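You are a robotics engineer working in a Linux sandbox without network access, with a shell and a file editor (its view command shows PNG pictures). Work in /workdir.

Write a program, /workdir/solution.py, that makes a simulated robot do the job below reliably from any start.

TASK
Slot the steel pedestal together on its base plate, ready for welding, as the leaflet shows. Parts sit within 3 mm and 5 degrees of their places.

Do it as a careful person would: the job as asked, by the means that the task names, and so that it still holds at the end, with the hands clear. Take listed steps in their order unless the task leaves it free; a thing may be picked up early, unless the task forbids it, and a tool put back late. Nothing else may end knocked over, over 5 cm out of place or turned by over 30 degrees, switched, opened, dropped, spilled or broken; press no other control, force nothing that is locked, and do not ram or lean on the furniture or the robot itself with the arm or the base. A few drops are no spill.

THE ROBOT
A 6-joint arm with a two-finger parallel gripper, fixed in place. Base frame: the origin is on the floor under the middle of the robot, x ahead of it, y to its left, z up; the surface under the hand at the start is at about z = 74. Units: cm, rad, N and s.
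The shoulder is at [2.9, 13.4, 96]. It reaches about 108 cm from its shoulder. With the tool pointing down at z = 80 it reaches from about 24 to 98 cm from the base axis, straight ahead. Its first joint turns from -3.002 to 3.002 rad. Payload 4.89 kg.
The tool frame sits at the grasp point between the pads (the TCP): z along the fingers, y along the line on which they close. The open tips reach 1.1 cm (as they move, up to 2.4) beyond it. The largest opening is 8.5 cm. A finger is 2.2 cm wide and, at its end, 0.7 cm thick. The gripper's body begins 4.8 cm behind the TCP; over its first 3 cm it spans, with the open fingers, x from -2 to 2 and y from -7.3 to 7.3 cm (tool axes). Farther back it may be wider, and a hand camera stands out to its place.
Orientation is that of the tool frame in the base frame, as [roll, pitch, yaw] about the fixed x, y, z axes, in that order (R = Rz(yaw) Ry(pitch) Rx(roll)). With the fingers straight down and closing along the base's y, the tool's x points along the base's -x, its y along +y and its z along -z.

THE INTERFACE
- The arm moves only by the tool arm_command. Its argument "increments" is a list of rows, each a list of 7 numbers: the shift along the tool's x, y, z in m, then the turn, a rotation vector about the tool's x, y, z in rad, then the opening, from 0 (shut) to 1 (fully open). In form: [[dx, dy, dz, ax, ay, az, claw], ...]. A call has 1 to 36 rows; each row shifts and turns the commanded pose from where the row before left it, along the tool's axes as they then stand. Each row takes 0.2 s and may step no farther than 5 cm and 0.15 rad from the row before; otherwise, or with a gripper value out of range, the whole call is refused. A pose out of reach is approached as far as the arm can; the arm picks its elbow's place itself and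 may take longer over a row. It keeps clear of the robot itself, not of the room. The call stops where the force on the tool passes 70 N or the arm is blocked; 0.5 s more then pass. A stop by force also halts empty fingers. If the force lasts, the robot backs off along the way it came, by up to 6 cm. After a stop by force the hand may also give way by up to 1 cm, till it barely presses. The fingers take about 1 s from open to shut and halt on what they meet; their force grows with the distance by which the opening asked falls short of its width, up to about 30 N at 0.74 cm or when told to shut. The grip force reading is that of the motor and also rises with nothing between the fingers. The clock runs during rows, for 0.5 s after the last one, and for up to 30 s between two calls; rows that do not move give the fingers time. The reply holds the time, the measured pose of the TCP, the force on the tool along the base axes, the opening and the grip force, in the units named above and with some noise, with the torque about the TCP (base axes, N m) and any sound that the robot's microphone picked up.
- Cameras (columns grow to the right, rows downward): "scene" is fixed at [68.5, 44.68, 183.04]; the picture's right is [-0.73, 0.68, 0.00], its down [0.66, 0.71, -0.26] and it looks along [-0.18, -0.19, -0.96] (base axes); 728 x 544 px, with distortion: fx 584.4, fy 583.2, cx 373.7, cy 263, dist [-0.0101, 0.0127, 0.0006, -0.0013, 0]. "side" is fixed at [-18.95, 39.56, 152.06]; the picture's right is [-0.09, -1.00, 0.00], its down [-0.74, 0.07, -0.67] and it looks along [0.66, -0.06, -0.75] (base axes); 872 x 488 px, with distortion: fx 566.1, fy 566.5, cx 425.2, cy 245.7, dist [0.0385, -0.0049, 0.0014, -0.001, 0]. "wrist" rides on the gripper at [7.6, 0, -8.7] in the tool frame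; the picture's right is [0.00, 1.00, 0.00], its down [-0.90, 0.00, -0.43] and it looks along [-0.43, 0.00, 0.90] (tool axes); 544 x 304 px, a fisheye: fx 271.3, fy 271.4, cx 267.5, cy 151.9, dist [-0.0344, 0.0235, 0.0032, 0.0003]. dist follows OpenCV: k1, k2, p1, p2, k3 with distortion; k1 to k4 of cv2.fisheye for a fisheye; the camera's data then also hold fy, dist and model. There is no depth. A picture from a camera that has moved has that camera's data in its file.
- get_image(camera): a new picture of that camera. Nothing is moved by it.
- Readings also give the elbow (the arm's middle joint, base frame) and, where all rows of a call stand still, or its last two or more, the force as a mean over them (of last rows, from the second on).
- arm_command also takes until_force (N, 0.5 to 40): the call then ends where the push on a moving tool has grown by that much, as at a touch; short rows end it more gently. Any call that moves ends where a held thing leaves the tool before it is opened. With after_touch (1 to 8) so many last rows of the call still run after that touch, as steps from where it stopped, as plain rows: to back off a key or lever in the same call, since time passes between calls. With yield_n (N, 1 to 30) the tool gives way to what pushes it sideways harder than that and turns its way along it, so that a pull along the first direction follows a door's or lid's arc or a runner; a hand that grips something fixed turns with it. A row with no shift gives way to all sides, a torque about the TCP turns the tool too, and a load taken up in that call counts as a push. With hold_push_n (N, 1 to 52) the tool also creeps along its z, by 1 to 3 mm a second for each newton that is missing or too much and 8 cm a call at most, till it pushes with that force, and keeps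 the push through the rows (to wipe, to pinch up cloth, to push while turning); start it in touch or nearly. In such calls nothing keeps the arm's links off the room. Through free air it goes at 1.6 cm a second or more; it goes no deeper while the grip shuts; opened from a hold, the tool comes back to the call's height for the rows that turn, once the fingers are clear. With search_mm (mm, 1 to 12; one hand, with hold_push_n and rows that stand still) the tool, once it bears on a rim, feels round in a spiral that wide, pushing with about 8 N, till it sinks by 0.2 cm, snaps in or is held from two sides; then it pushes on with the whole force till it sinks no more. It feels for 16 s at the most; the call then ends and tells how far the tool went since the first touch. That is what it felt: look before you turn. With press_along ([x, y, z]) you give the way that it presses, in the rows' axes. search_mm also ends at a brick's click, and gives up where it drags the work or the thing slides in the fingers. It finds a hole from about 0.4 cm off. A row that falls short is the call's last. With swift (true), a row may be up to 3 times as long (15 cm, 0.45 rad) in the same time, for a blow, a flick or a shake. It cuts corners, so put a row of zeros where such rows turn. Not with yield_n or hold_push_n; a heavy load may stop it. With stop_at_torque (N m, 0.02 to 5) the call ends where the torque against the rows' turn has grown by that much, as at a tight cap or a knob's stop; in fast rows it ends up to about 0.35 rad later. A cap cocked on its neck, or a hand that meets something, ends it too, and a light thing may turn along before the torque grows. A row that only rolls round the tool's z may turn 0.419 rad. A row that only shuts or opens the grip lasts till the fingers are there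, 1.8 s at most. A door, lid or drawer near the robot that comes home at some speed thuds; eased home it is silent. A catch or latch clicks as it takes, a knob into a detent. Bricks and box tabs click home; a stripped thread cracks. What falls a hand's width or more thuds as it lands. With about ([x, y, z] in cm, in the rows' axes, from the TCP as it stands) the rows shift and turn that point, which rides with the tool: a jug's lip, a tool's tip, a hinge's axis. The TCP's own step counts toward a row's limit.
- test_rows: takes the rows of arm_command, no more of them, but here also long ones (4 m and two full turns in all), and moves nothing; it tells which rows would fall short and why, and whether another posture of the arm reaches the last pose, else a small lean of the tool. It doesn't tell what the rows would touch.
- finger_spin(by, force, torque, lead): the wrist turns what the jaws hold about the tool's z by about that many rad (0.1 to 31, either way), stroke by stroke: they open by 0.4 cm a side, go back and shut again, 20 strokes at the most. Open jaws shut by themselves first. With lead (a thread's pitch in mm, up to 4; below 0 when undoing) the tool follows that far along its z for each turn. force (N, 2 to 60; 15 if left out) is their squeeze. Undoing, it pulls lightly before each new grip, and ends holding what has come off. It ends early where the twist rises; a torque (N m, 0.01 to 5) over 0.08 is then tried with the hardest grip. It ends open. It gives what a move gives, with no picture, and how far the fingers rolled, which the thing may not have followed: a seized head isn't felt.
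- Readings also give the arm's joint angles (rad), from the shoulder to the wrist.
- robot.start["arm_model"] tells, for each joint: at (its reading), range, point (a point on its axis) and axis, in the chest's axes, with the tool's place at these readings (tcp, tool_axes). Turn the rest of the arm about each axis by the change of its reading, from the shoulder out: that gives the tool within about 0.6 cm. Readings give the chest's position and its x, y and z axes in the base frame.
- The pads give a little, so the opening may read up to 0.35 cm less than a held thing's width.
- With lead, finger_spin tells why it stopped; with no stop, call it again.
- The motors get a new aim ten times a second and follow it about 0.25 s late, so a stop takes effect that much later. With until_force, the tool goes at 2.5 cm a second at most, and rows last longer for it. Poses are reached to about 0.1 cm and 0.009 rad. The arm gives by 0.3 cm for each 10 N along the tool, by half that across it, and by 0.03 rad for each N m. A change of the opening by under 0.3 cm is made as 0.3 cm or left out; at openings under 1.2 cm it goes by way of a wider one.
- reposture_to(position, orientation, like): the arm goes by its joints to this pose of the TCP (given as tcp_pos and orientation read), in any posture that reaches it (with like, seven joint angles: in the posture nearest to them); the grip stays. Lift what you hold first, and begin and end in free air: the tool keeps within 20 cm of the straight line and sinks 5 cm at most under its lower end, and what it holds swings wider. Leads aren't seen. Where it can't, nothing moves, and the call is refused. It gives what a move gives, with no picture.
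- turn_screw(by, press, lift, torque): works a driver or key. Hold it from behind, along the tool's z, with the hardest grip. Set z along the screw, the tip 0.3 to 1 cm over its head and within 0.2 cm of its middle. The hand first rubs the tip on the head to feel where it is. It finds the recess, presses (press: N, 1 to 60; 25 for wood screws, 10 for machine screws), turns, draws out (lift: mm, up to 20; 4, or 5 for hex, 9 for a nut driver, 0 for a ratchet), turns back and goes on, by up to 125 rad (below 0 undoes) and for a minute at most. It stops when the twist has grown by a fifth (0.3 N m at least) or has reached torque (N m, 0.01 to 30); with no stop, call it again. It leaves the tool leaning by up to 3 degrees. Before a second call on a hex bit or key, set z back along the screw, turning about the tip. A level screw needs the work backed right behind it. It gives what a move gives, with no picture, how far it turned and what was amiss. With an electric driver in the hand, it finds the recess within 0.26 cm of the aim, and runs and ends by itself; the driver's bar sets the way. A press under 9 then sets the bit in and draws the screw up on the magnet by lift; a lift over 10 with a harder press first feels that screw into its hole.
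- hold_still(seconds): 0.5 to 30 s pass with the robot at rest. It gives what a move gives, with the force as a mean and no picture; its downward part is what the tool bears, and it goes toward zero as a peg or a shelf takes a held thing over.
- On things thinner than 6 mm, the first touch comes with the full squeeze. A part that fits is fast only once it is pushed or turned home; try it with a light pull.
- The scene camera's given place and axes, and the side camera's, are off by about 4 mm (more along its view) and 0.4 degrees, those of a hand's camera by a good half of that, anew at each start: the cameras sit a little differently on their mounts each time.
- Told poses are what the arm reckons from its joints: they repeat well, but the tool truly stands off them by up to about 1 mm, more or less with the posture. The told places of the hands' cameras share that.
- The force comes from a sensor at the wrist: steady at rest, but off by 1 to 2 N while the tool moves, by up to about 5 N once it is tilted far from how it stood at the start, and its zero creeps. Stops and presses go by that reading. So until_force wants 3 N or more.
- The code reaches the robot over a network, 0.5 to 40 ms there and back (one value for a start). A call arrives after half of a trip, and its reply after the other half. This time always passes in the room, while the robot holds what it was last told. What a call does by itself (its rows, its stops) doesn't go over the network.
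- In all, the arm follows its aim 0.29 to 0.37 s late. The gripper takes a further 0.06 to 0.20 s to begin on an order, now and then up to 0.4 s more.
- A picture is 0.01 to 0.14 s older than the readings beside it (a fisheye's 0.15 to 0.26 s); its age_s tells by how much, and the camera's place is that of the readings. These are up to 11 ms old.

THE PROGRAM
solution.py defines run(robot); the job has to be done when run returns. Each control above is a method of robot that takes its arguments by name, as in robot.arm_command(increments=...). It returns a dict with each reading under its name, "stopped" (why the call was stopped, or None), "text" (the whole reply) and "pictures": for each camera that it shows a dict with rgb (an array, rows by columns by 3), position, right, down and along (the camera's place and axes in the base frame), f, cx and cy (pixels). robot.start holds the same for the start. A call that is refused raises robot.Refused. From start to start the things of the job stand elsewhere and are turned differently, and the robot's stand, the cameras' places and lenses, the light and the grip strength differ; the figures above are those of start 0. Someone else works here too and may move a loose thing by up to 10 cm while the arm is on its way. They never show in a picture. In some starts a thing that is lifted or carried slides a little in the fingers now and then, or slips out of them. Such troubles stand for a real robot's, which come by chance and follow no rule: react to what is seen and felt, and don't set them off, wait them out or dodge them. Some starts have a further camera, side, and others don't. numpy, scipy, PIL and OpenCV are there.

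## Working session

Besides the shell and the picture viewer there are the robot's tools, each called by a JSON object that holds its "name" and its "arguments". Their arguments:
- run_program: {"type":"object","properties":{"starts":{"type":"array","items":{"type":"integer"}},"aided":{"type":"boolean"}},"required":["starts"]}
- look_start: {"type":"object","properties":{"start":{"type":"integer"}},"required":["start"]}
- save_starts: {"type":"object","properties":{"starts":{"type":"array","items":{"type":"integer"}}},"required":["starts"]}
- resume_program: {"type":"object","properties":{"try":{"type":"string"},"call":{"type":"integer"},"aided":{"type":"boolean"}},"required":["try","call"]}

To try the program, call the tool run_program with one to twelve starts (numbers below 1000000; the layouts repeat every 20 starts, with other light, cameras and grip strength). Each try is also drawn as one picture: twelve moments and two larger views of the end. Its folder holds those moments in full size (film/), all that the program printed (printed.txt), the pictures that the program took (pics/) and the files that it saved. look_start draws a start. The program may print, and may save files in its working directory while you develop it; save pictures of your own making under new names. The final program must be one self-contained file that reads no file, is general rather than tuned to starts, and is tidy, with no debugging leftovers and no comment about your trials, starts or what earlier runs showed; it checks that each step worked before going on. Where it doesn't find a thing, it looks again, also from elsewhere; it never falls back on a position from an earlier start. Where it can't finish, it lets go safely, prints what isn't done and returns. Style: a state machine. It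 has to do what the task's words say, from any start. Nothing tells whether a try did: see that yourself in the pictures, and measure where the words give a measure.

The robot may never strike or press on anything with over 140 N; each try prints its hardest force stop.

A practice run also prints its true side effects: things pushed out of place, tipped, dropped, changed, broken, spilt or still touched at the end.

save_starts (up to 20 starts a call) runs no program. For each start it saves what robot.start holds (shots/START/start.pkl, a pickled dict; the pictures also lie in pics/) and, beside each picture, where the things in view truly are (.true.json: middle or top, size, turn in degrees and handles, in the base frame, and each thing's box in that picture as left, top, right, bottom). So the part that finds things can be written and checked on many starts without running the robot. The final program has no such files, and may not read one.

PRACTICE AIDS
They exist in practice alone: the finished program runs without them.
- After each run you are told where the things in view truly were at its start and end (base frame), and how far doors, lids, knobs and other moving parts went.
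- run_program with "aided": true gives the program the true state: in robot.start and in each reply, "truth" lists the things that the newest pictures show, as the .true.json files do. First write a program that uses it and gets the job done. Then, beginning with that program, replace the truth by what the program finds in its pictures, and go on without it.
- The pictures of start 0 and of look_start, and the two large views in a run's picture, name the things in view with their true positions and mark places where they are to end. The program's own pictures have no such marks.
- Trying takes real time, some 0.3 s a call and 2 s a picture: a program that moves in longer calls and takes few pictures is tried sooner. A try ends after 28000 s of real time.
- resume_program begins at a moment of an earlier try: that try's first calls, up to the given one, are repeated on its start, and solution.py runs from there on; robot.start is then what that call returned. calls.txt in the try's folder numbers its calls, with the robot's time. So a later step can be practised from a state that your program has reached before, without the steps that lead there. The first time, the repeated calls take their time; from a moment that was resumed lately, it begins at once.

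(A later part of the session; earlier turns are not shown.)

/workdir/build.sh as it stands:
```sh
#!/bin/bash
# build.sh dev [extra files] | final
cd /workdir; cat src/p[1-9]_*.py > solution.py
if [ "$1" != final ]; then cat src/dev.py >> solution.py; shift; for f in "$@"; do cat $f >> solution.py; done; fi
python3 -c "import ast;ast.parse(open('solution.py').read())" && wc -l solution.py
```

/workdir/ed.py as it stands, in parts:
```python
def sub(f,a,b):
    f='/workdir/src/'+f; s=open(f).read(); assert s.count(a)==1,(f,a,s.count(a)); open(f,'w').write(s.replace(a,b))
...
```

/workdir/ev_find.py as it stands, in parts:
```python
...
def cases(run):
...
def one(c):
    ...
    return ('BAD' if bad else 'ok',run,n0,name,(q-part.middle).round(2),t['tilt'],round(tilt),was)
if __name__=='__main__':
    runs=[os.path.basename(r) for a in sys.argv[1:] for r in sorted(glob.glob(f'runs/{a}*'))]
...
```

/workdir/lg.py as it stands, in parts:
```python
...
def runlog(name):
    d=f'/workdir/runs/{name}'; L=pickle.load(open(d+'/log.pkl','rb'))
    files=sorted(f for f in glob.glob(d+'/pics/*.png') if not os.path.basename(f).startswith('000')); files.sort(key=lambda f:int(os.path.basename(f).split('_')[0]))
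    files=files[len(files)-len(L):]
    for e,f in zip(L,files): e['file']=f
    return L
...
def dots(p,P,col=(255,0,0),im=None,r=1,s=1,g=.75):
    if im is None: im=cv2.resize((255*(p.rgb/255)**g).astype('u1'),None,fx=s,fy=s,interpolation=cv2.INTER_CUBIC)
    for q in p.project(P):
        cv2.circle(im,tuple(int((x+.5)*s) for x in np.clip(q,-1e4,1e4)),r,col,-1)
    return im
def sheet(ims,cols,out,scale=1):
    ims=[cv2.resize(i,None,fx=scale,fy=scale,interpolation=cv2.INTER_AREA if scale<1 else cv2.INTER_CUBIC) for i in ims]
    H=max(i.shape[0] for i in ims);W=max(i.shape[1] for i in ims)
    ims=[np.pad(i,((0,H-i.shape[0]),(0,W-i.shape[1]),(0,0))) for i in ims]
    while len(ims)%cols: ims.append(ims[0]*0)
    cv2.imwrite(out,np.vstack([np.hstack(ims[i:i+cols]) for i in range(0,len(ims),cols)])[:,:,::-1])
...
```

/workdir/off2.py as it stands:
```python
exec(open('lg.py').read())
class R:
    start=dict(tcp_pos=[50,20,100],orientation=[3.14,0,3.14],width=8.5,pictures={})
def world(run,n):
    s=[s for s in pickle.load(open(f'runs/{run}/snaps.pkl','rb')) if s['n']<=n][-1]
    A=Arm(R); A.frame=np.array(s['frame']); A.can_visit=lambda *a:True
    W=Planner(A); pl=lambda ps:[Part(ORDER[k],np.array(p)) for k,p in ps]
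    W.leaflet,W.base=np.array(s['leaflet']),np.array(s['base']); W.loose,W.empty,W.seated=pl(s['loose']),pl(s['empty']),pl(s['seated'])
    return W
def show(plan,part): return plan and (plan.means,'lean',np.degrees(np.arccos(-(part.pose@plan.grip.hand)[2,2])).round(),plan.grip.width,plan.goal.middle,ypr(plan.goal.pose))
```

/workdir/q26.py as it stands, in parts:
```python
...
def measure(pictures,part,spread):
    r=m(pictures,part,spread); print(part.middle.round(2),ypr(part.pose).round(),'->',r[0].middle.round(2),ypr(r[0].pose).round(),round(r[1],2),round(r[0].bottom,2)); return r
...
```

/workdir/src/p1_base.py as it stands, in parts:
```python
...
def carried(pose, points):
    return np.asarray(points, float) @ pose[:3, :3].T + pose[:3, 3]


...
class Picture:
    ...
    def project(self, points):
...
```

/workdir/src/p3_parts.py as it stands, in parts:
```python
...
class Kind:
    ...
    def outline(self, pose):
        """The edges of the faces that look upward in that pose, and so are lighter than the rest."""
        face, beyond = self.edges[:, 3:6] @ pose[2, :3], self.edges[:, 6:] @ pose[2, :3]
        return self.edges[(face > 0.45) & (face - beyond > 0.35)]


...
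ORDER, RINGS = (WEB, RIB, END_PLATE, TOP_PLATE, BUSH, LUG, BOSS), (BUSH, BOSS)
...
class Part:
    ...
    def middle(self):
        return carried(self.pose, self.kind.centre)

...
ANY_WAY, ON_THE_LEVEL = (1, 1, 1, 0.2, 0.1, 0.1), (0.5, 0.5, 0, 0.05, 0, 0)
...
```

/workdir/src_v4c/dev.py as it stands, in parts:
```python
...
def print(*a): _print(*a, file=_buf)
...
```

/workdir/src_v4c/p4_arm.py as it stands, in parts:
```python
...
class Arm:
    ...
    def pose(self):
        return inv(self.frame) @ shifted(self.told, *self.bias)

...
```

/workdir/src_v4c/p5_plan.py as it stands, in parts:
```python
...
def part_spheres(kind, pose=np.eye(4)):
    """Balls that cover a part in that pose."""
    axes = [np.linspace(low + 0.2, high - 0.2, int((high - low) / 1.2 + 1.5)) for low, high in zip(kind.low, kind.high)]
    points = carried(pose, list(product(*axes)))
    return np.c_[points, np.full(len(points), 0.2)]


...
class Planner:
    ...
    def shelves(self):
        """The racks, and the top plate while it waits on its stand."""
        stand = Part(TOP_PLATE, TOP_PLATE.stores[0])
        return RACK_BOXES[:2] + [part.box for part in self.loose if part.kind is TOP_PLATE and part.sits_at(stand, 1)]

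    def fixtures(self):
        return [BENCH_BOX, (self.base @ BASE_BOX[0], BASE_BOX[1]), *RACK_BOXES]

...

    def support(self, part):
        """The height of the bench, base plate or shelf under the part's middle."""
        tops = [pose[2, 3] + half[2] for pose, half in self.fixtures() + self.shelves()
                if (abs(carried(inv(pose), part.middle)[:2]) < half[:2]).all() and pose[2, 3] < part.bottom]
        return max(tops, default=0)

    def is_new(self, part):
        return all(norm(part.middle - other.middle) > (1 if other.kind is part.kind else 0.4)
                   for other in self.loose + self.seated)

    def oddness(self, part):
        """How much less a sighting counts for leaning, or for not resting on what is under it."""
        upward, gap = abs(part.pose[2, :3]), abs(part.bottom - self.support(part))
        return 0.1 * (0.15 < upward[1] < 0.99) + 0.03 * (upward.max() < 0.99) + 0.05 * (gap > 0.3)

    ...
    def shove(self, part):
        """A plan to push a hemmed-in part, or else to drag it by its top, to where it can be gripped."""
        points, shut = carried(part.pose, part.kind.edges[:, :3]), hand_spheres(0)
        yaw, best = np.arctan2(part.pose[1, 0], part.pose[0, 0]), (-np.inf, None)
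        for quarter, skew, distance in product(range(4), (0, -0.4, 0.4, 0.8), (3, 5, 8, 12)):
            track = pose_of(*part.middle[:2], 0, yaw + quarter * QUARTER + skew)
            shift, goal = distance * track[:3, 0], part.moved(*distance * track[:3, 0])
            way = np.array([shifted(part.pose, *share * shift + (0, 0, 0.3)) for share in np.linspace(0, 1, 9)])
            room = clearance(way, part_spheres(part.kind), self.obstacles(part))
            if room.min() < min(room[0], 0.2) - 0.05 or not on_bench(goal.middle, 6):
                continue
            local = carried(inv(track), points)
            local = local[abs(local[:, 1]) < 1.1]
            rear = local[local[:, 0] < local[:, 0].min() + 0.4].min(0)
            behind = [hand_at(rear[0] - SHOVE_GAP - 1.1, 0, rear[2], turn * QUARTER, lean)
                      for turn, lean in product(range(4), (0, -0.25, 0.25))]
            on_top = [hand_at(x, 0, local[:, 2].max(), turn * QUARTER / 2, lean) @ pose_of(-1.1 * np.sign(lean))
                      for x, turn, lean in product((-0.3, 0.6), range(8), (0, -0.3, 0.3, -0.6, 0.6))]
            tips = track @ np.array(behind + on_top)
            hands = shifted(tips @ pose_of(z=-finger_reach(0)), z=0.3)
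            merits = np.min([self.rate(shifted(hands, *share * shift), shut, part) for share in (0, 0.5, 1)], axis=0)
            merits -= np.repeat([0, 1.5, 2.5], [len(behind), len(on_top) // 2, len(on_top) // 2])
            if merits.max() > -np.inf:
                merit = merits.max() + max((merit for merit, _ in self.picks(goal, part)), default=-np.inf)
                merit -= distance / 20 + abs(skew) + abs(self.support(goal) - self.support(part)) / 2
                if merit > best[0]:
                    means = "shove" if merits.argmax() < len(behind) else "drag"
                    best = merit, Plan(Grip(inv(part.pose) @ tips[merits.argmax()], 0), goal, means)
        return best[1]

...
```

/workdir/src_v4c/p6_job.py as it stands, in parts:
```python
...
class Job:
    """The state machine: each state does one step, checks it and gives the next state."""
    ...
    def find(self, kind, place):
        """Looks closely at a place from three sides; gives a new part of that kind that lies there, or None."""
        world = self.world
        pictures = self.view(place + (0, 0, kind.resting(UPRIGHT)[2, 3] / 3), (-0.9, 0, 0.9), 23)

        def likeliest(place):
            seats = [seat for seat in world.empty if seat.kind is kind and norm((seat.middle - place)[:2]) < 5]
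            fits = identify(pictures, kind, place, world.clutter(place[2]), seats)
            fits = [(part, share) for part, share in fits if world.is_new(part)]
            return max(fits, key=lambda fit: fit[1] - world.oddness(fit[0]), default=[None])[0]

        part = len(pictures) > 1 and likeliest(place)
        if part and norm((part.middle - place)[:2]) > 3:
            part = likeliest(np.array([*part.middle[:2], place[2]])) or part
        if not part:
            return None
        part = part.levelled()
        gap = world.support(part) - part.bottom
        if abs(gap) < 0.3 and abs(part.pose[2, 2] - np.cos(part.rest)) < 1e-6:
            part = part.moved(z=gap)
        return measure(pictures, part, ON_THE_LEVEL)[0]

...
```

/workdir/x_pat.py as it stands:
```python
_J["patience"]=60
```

```bash
cd /workdir; grep -n "support(" src/*.py x_*.py; cat > e1.py <<'E'
from ed import *
sub('p5_plan.py','''    def support(self, part):
        """The height of the bench, base plate or shelf under the part's middle."""
        tops = [pose[2, 3] + half[2] for pose, half in self.fixtures() + self.shelves()
                if (abs(carried(inv(pose), part.middle)[:2]) < half[:2]).all() and pose[2, 3] < part.bottom]''','''    def support(self, place):
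        """The height of the bench, base plate or shelf at that place."""
        tops = [pose[2, 3] + half[2] for pose, half in self.fixtures() + self.shelves()
                if (abs(carried(inv(pose), place)[:2]) < half[:2]).all() and pose[2, 3] < place[2]]''')
sub('p5_plan.py','abs(part.bottom - self.support(part))','abs(part.bottom - self.support(part.foot))')
sub('p5_plan.py','abs(self.support(goal) - self.support(part)) / 2','abs(self.support(goal.foot) - self.support(part.foot)) / 2')
sub('p6_job.py','gap = world.support(part) - part.bottom','gap = world.support(part.foot) - part.bottom')
sub('p6_job.py','''        part = len(pictures) > 1 and likeliest(place)
        if part and''','''        if len(pictures) < 2:
            return None
        part, level = likeliest(place), world.support(place)
        if not part and abs(level - place[2]) > 0.25:
            place = np.array([*place[:2], level])
            part = likeliest(place)
        if part and''')
E
python3 e1.py; grep -n "support(" src/*.py;  export OMP_NUM_THREADS=1 OPENBLAS_NUM_THREADS=1; nohup python3 ev_find.py 031 029 all > evf.txt 2>&1 &
sleep 570; cat /workdir/evf.txt
```

```text
src/p5_plan.py:124:    def support(self, part):
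src/p5_plan.py:136:        upward, gap = abs(part.pose[2, :3]), abs(part.bottom - self.support(part))
src/p5_plan.py:240:                merit -= distance / 20 + abs(skew) + abs(self.support(goal) - self.support(part)) / 2
src/p6_job.py:108:        gap = world.support(part) - part.bottom
src/p5_plan.py:124:    def support(self, place):
src/p5_plan.py:136:        upward, gap = abs(part.pose[2, :3]), abs(part.bottom - self.support(part.foot))
src/p5_plan.py:240:                merit -= distance / 20 + abs(skew) + abs(self.support(goal.foot) - self.support(part.foot)) / 2
src/p6_job.py:104:        part, level = likeliest(place), world.support(place)
src/p6_job.py:113:        gap = world.support(part.foot) - part.bottom
226
BAD 031_start78 423 corner boss [22.26  0.44  0.98] 0 45 False
BAD 031_start79 252 end plate [16.32 -7.22 -2.64] 94 0 False
BAD 031_start79 272 end plate [10.8  -7.22 -2.68] 94 0 False
BAD 031_start79 278 end plate [12.12 -7.22 -2.67] 94 0 False
BAD 031_start79 284 end plate [10.8  -7.23 -2.64] 94 0 False
BAD 031_start84 510 corner boss [-0.03 -0.1  -0.24] 32 90 False
```

```bash
cd /workdir; sleep 200; cat evf.txt; cat > q27.py <<'E'
exec(open('ev_find.py').read().split("if __name__")[0])
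ims=[]
for run,n0 in [(a.split(':')[0],int(a.split(':')[1])) for a in sys.argv[1:]]:
    c=[c for c in cases(run) if c[1]==n0][0]; _,_,ns,name,place,_=c; kind=[k for k in ORDER if k.name==name][0]
    E=[e for e in runlog(run) if e['n'] in ns]; P=[pic(e) for e in E]; place=np.array(place,float)
    J=Job.__new__(Job); J.world=world(run,n0); J.view=lambda *a:P
    f=J.find(kind,place); print(run,n0,name,place,f and (f.middle,ypr(f.pose),f.bottom,[round(measure([p],f,ON_THE_LEVEL)[1],2) for p in P]))
    q=f.middle if f else place
    for p in P:
        im=dots(p,carried(f.pose,kind.outline(f.pose)[:,:3]) if f else [q],s=2,r=1); c=(p.project(q)*2).astype(int); im=np.pad(im,((150,150),(150,150),(0,0))); ims.append(im[c[1]:c[1]+300,c[0]:c[0]+300])
sheet(ims,6,'v/a.png')
E
export OMP_NUM_THREADS=1; python3 q27.py 031_start78:423 031_start79:252 031_start79:272 031_start84:510
```

```text
226
BAD 031_start78 423 corner boss [22.26  0.44  0.98] 0 45 False
BAD 031_start79 252 end plate [16.32 -7.22 -2.64] 94 0 False
BAD 031_start79 272 end plate [10.8  -7.22 -2.68] 94 0 False
BAD 031_start79 278 end plate [12.12 -7.22 -2.67] 94 0 False
BAD 031_start79 284 end plate [10.8  -7.23 -2.64] 94 0 False
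BAD 031_start84 510 corner boss [-0.03 -0.1  -0.24] 32 90 False
Counter({'ok': 183, 'none': 37, 'BAD': 6})
031_start78 423 corner boss [ 16.9 -10.7   2.9] (array([15.687, -8.204,  1.572]), array([-30.224,   3.195,  44.442]), np.float64(0.21949962573295867), [np.float64(0.7), np.float64(0.5), np.float64(0.41)])
031_start79 252 end plate [ 0.  -2.7  3.5] (array([-4.816, -2.057,  3.451]), array([ 2.958, -0.   ,  0.   ]), np.float64(0.5012008719674172), [np.float64(0.71), np.float64(0.61), np.float64(0.89)])
031_start79 272 end plate [ 1.5 -4.4  6.2] (array([ 0.711, -2.062,  3.49 ]), array([ 2.938, -0.   ,  0.   ]), np.float64(0.539605235196297), [np.float64(0.64), np.float64(0.61), np.float64(0.71)])
031_start84 510 corner boss [ 7.8 -6.   6.2] (array([ 9.967, -5.01 ,  1.97 ]), array([-166.646,   -0.   ,   90.   ]), np.float64(0.9999999988350603), [np.float64(0.63), np.float64(0.65), np.float64(0.44)])
```

View /workdir/v/a.png

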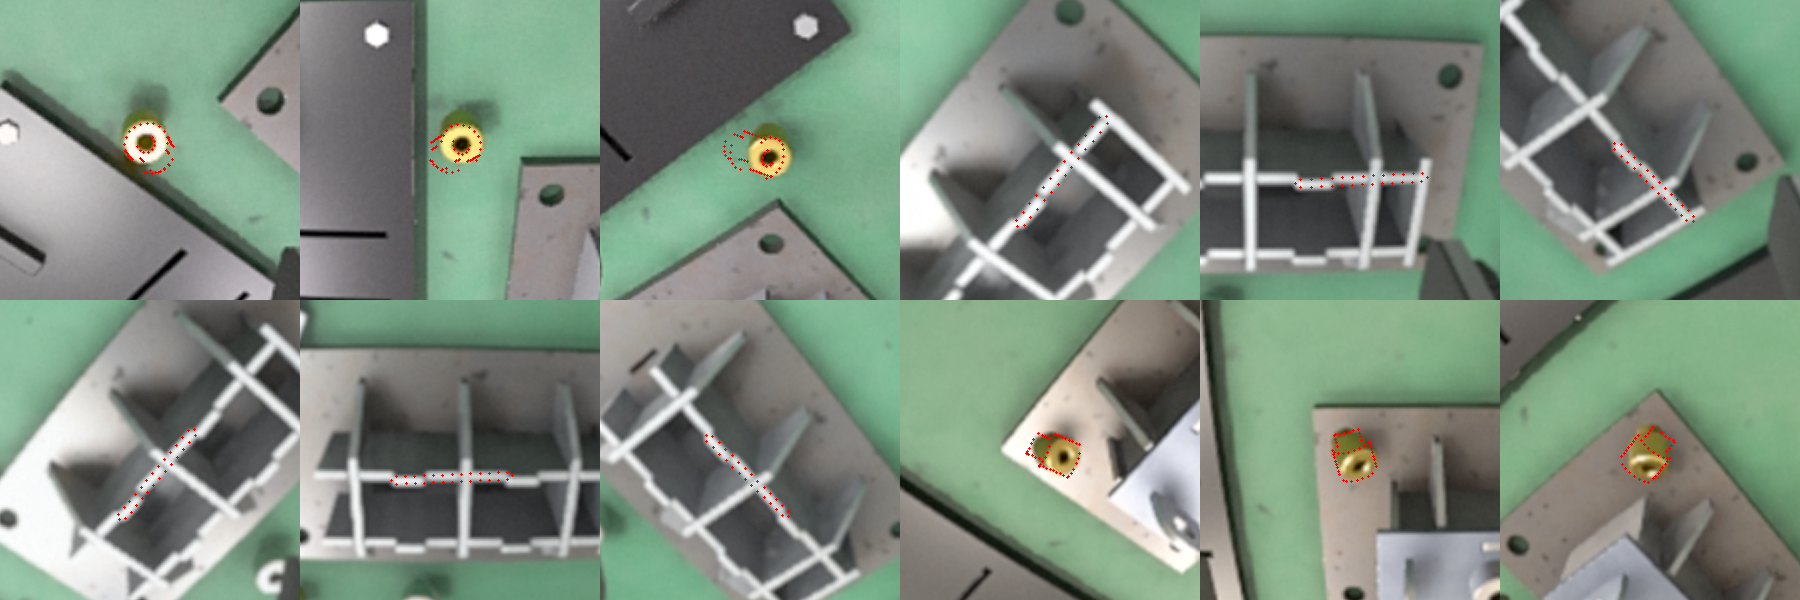

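```bash
cd /workdir; cat > e1.py <<'E'
from ed import *
sub('p5_plan.py','''        return all(norm(part.middle - other.middle) > (1 if other.kind is part.kind else 0.4)
                   for other in self.loose + self.seated)
''','''        """Whether a sighting neither is a known part nor runs through one."""
        points = part_spheres(part.kind, part.pose)[:, :3]
        for other in self.loose + self.seated:
            pose, half = other.box
            apart = 0.4 if other.kind is not part.kind else 1.6 if part.kind in RINGS else 1.0
            inside = (abs(carried(inv(pose), points)) < half).all(1)
            if norm(part.middle - other.middle) < apart or inside.mean() > 0.35:
                return False
        return True
''')
sub('p6_job.py','if not part and abs(level - place[2]) > 0.25:','if not part and 0.25 < abs(level - place[2]) < 1:')
E
python3 e1.py; export OMP_NUM_THREADS=1 OPENBLAS_NUM_THREADS=1; nohup python3 ev_find.py 031 029 028 027 026 025 024 023 022 021 020 019 all > evf.txt 2>&1 &
sleep 575; cat /workdir/evf.txt
```

```text
770
miss 031_start84 414 corner boss [ 8.7 -5.5  2.1] 0 False
miss 031_start84 500 corner boss [ 9.9 -5.1  1.7] 32 False
miss 031_start84 510 corner boss [ 9.9 -5.1  1.7] 32 False
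miss 031_start84 528 corner boss [ 9.9 -5.1  1.7] 32 False
miss 031_start84 586 corner boss [ 9.9 -5.1  1.7] 32 False
miss 031_start84 594 corner boss [ 9.9 -5.1  1.7] 32 False
miss 031_start84 606 corner boss [ 9.9 -5.1  1.7] 32 False
```

```bash
sleep 578; cat /workdir/evf.txt
```

```text
770
miss 031_start84 414 corner boss [ 8.7 -5.5  2.1] 0 False
miss 031_start84 500 corner boss [ 9.9 -5.1  1.7] 32 False
miss 031_start84 510 corner boss [ 9.9 -5.1  1.7] 32 False
miss 031_start84 528 corner boss [ 9.9 -5.1  1.7] 32 False
miss 031_start84 586 corner boss [ 9.9 -5.1  1.7] 32 False
miss 031_start84 594 corner boss [ 9.9 -5.1  1.7] 32 False
miss 031_start84 606 corner boss [ 9.9 -5.1  1.7] 32 False
BAD 028_start59 278 end plate [-0.48 -0.18  0.1 ] 24 11 True
```

```bash
sleep 578; cat /workdir/evf.txt
```

```text
770
miss 031_start84 414 corner boss [ 8.7 -5.5  2.1] 0 False
miss 031_start84 500 corner boss [ 9.9 -5.1  1.7] 32 False
miss 031_start84 510 corner boss [ 9.9 -5.1  1.7] 32 False
miss 031_start84 528 corner boss [ 9.9 -5.1  1.7] 32 False
miss 031_start84 586 corner boss [ 9.9 -5.1  1.7] 32 False
miss 031_start84 594 corner boss [ 9.9 -5.1  1.7] 32 False
miss 031_start84 606 corner boss [ 9.9 -5.1  1.7] 32 False
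BAD 028_start59 278 end plate [-0.48 -0.18  0.1 ] 24 11 True
miss 024_start43 500 corner boss [18.1  6.3  2.3] 91 False
miss 024_start52 381 corner boss [ 43.2 -18.5   1.1] 0 False
BAD 023_start36 454 lifting lug [0.03 0.36 0.21] 46 0 True
miss 021_start36 345 wide bush [-1.4  3.6  2.2] 90 False
miss 020_start33 628 corner boss [-11.1   5.6   2.2] 0 False
miss 020_start33 642 corner boss [-11.1   5.6   2.2] 0 False
```

```bash
sleep 578; cat /workdir/evf.txt
```

```text
770
miss 031_start84 414 corner boss [ 8.7 -5.5  2.1] 0 False
miss 031_start84 500 corner boss [ 9.9 -5.1  1.7] 32 False
miss 031_start84 510 corner boss [ 9.9 -5.1  1.7] 32 False
miss 031_start84 528 corner boss [ 9.9 -5.1  1.7] 32 False
miss 031_start84 586 corner boss [ 9.9 -5.1  1.7] 32 False
miss 031_start84 594 corner boss [ 9.9 -5.1  1.7] 32 False
miss 031_start84 606 corner boss [ 9.9 -5.1  1.7] 32 False
BAD 028_start59 278 end plate [-0.48 -0.18  0.1 ] 24 11 True
miss 024_start43 500 corner boss [18.1  6.3  2.3] 91 False
miss 024_start52 381 corner boss [ 43.2 -18.5   1.1] 0 False
BAD 023_start36 454 lifting lug [0.03 0.36 0.21] 46 0 True
miss 021_start36 345 wide bush [-1.4  3.6  2.2] 90 False
miss 020_start33 628 corner boss [-11.1   5.6   2.2] 0 False
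miss 020_start33 642 corner boss [-11.1   5.6   2.2] 0 False
```

```bash
cd /workdir; sleep 60; tail -4 evf.txt; pgrep -f ev_find | wc -l; export OMP_NUM_THREADS=1; python3 q27.py 024_start43:500 024_start52:381 021_start36:345 020_start33:628
```

```text
BAD 023_start36 454 lifting lug [0.03 0.36 0.21] 46 0 True
miss 021_start36 345 wide bush [-1.4  3.6  2.2] 90 False
miss 020_start33 628 corner boss [-11.1   5.6   2.2] 0 False
miss 020_start33 642 corner boss [-11.1   5.6   2.2] 0 False
3
024_start43 500 corner boss [19.1  4.1  5.4] None
024_start52 381 corner boss [ 41.8 -19.    2.9] None
021_start36 345 wide bush [-2.8  4.4  0.7] None
020_start33 628 corner boss [-10.8   4.8   3.5] None
```

View /workdir/v/a.png

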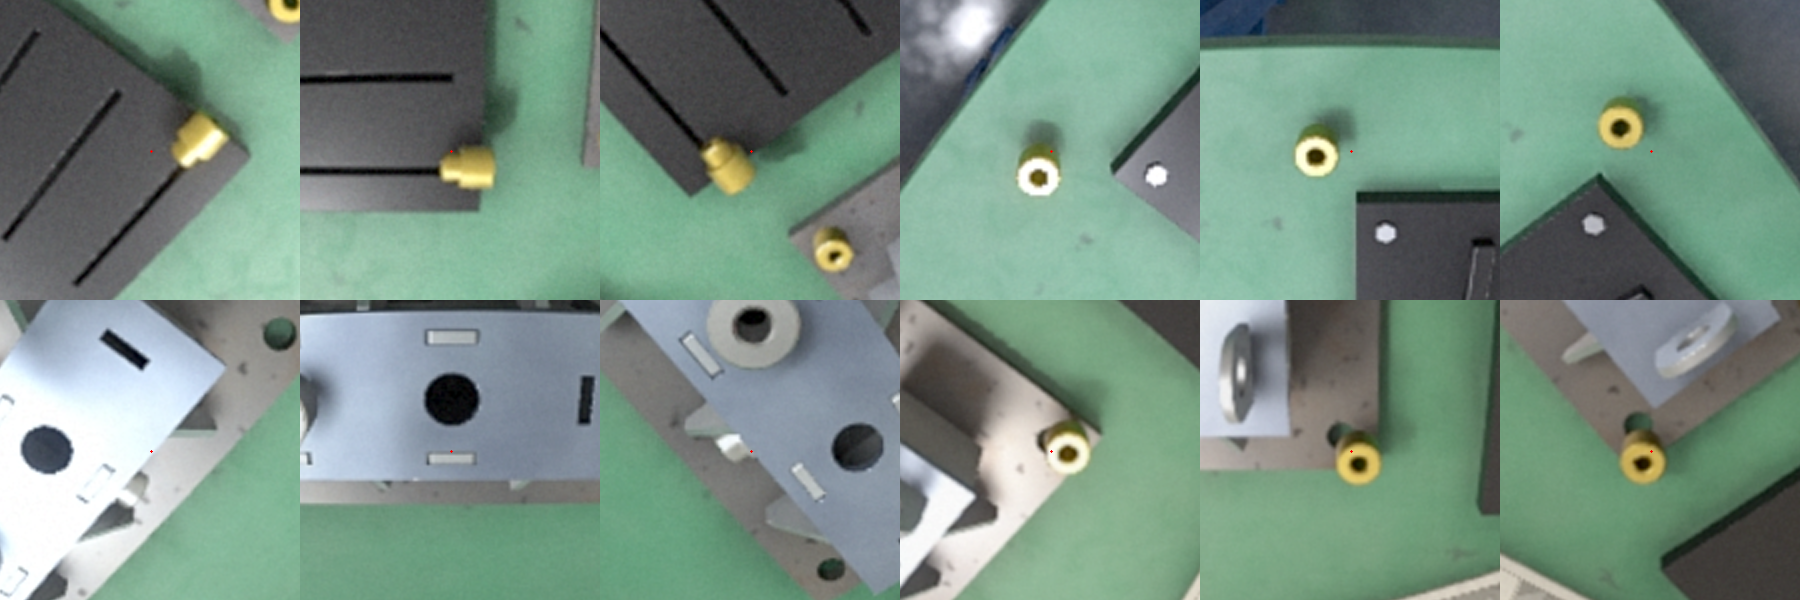

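```bash
cd /workdir; sleep 120; tail -2 evf.txt; pkill -f ev_find.py; cp -r src src_v5a; ./build.sh dev x_pat.py
```

```text
miss 020_start33 642 corner boss [-11.1   5.6   2.2] 0 False
Counter({'ok': 629, 'none': 127, 'miss': 12, 'BAD': 2})
1748 solution.py
```

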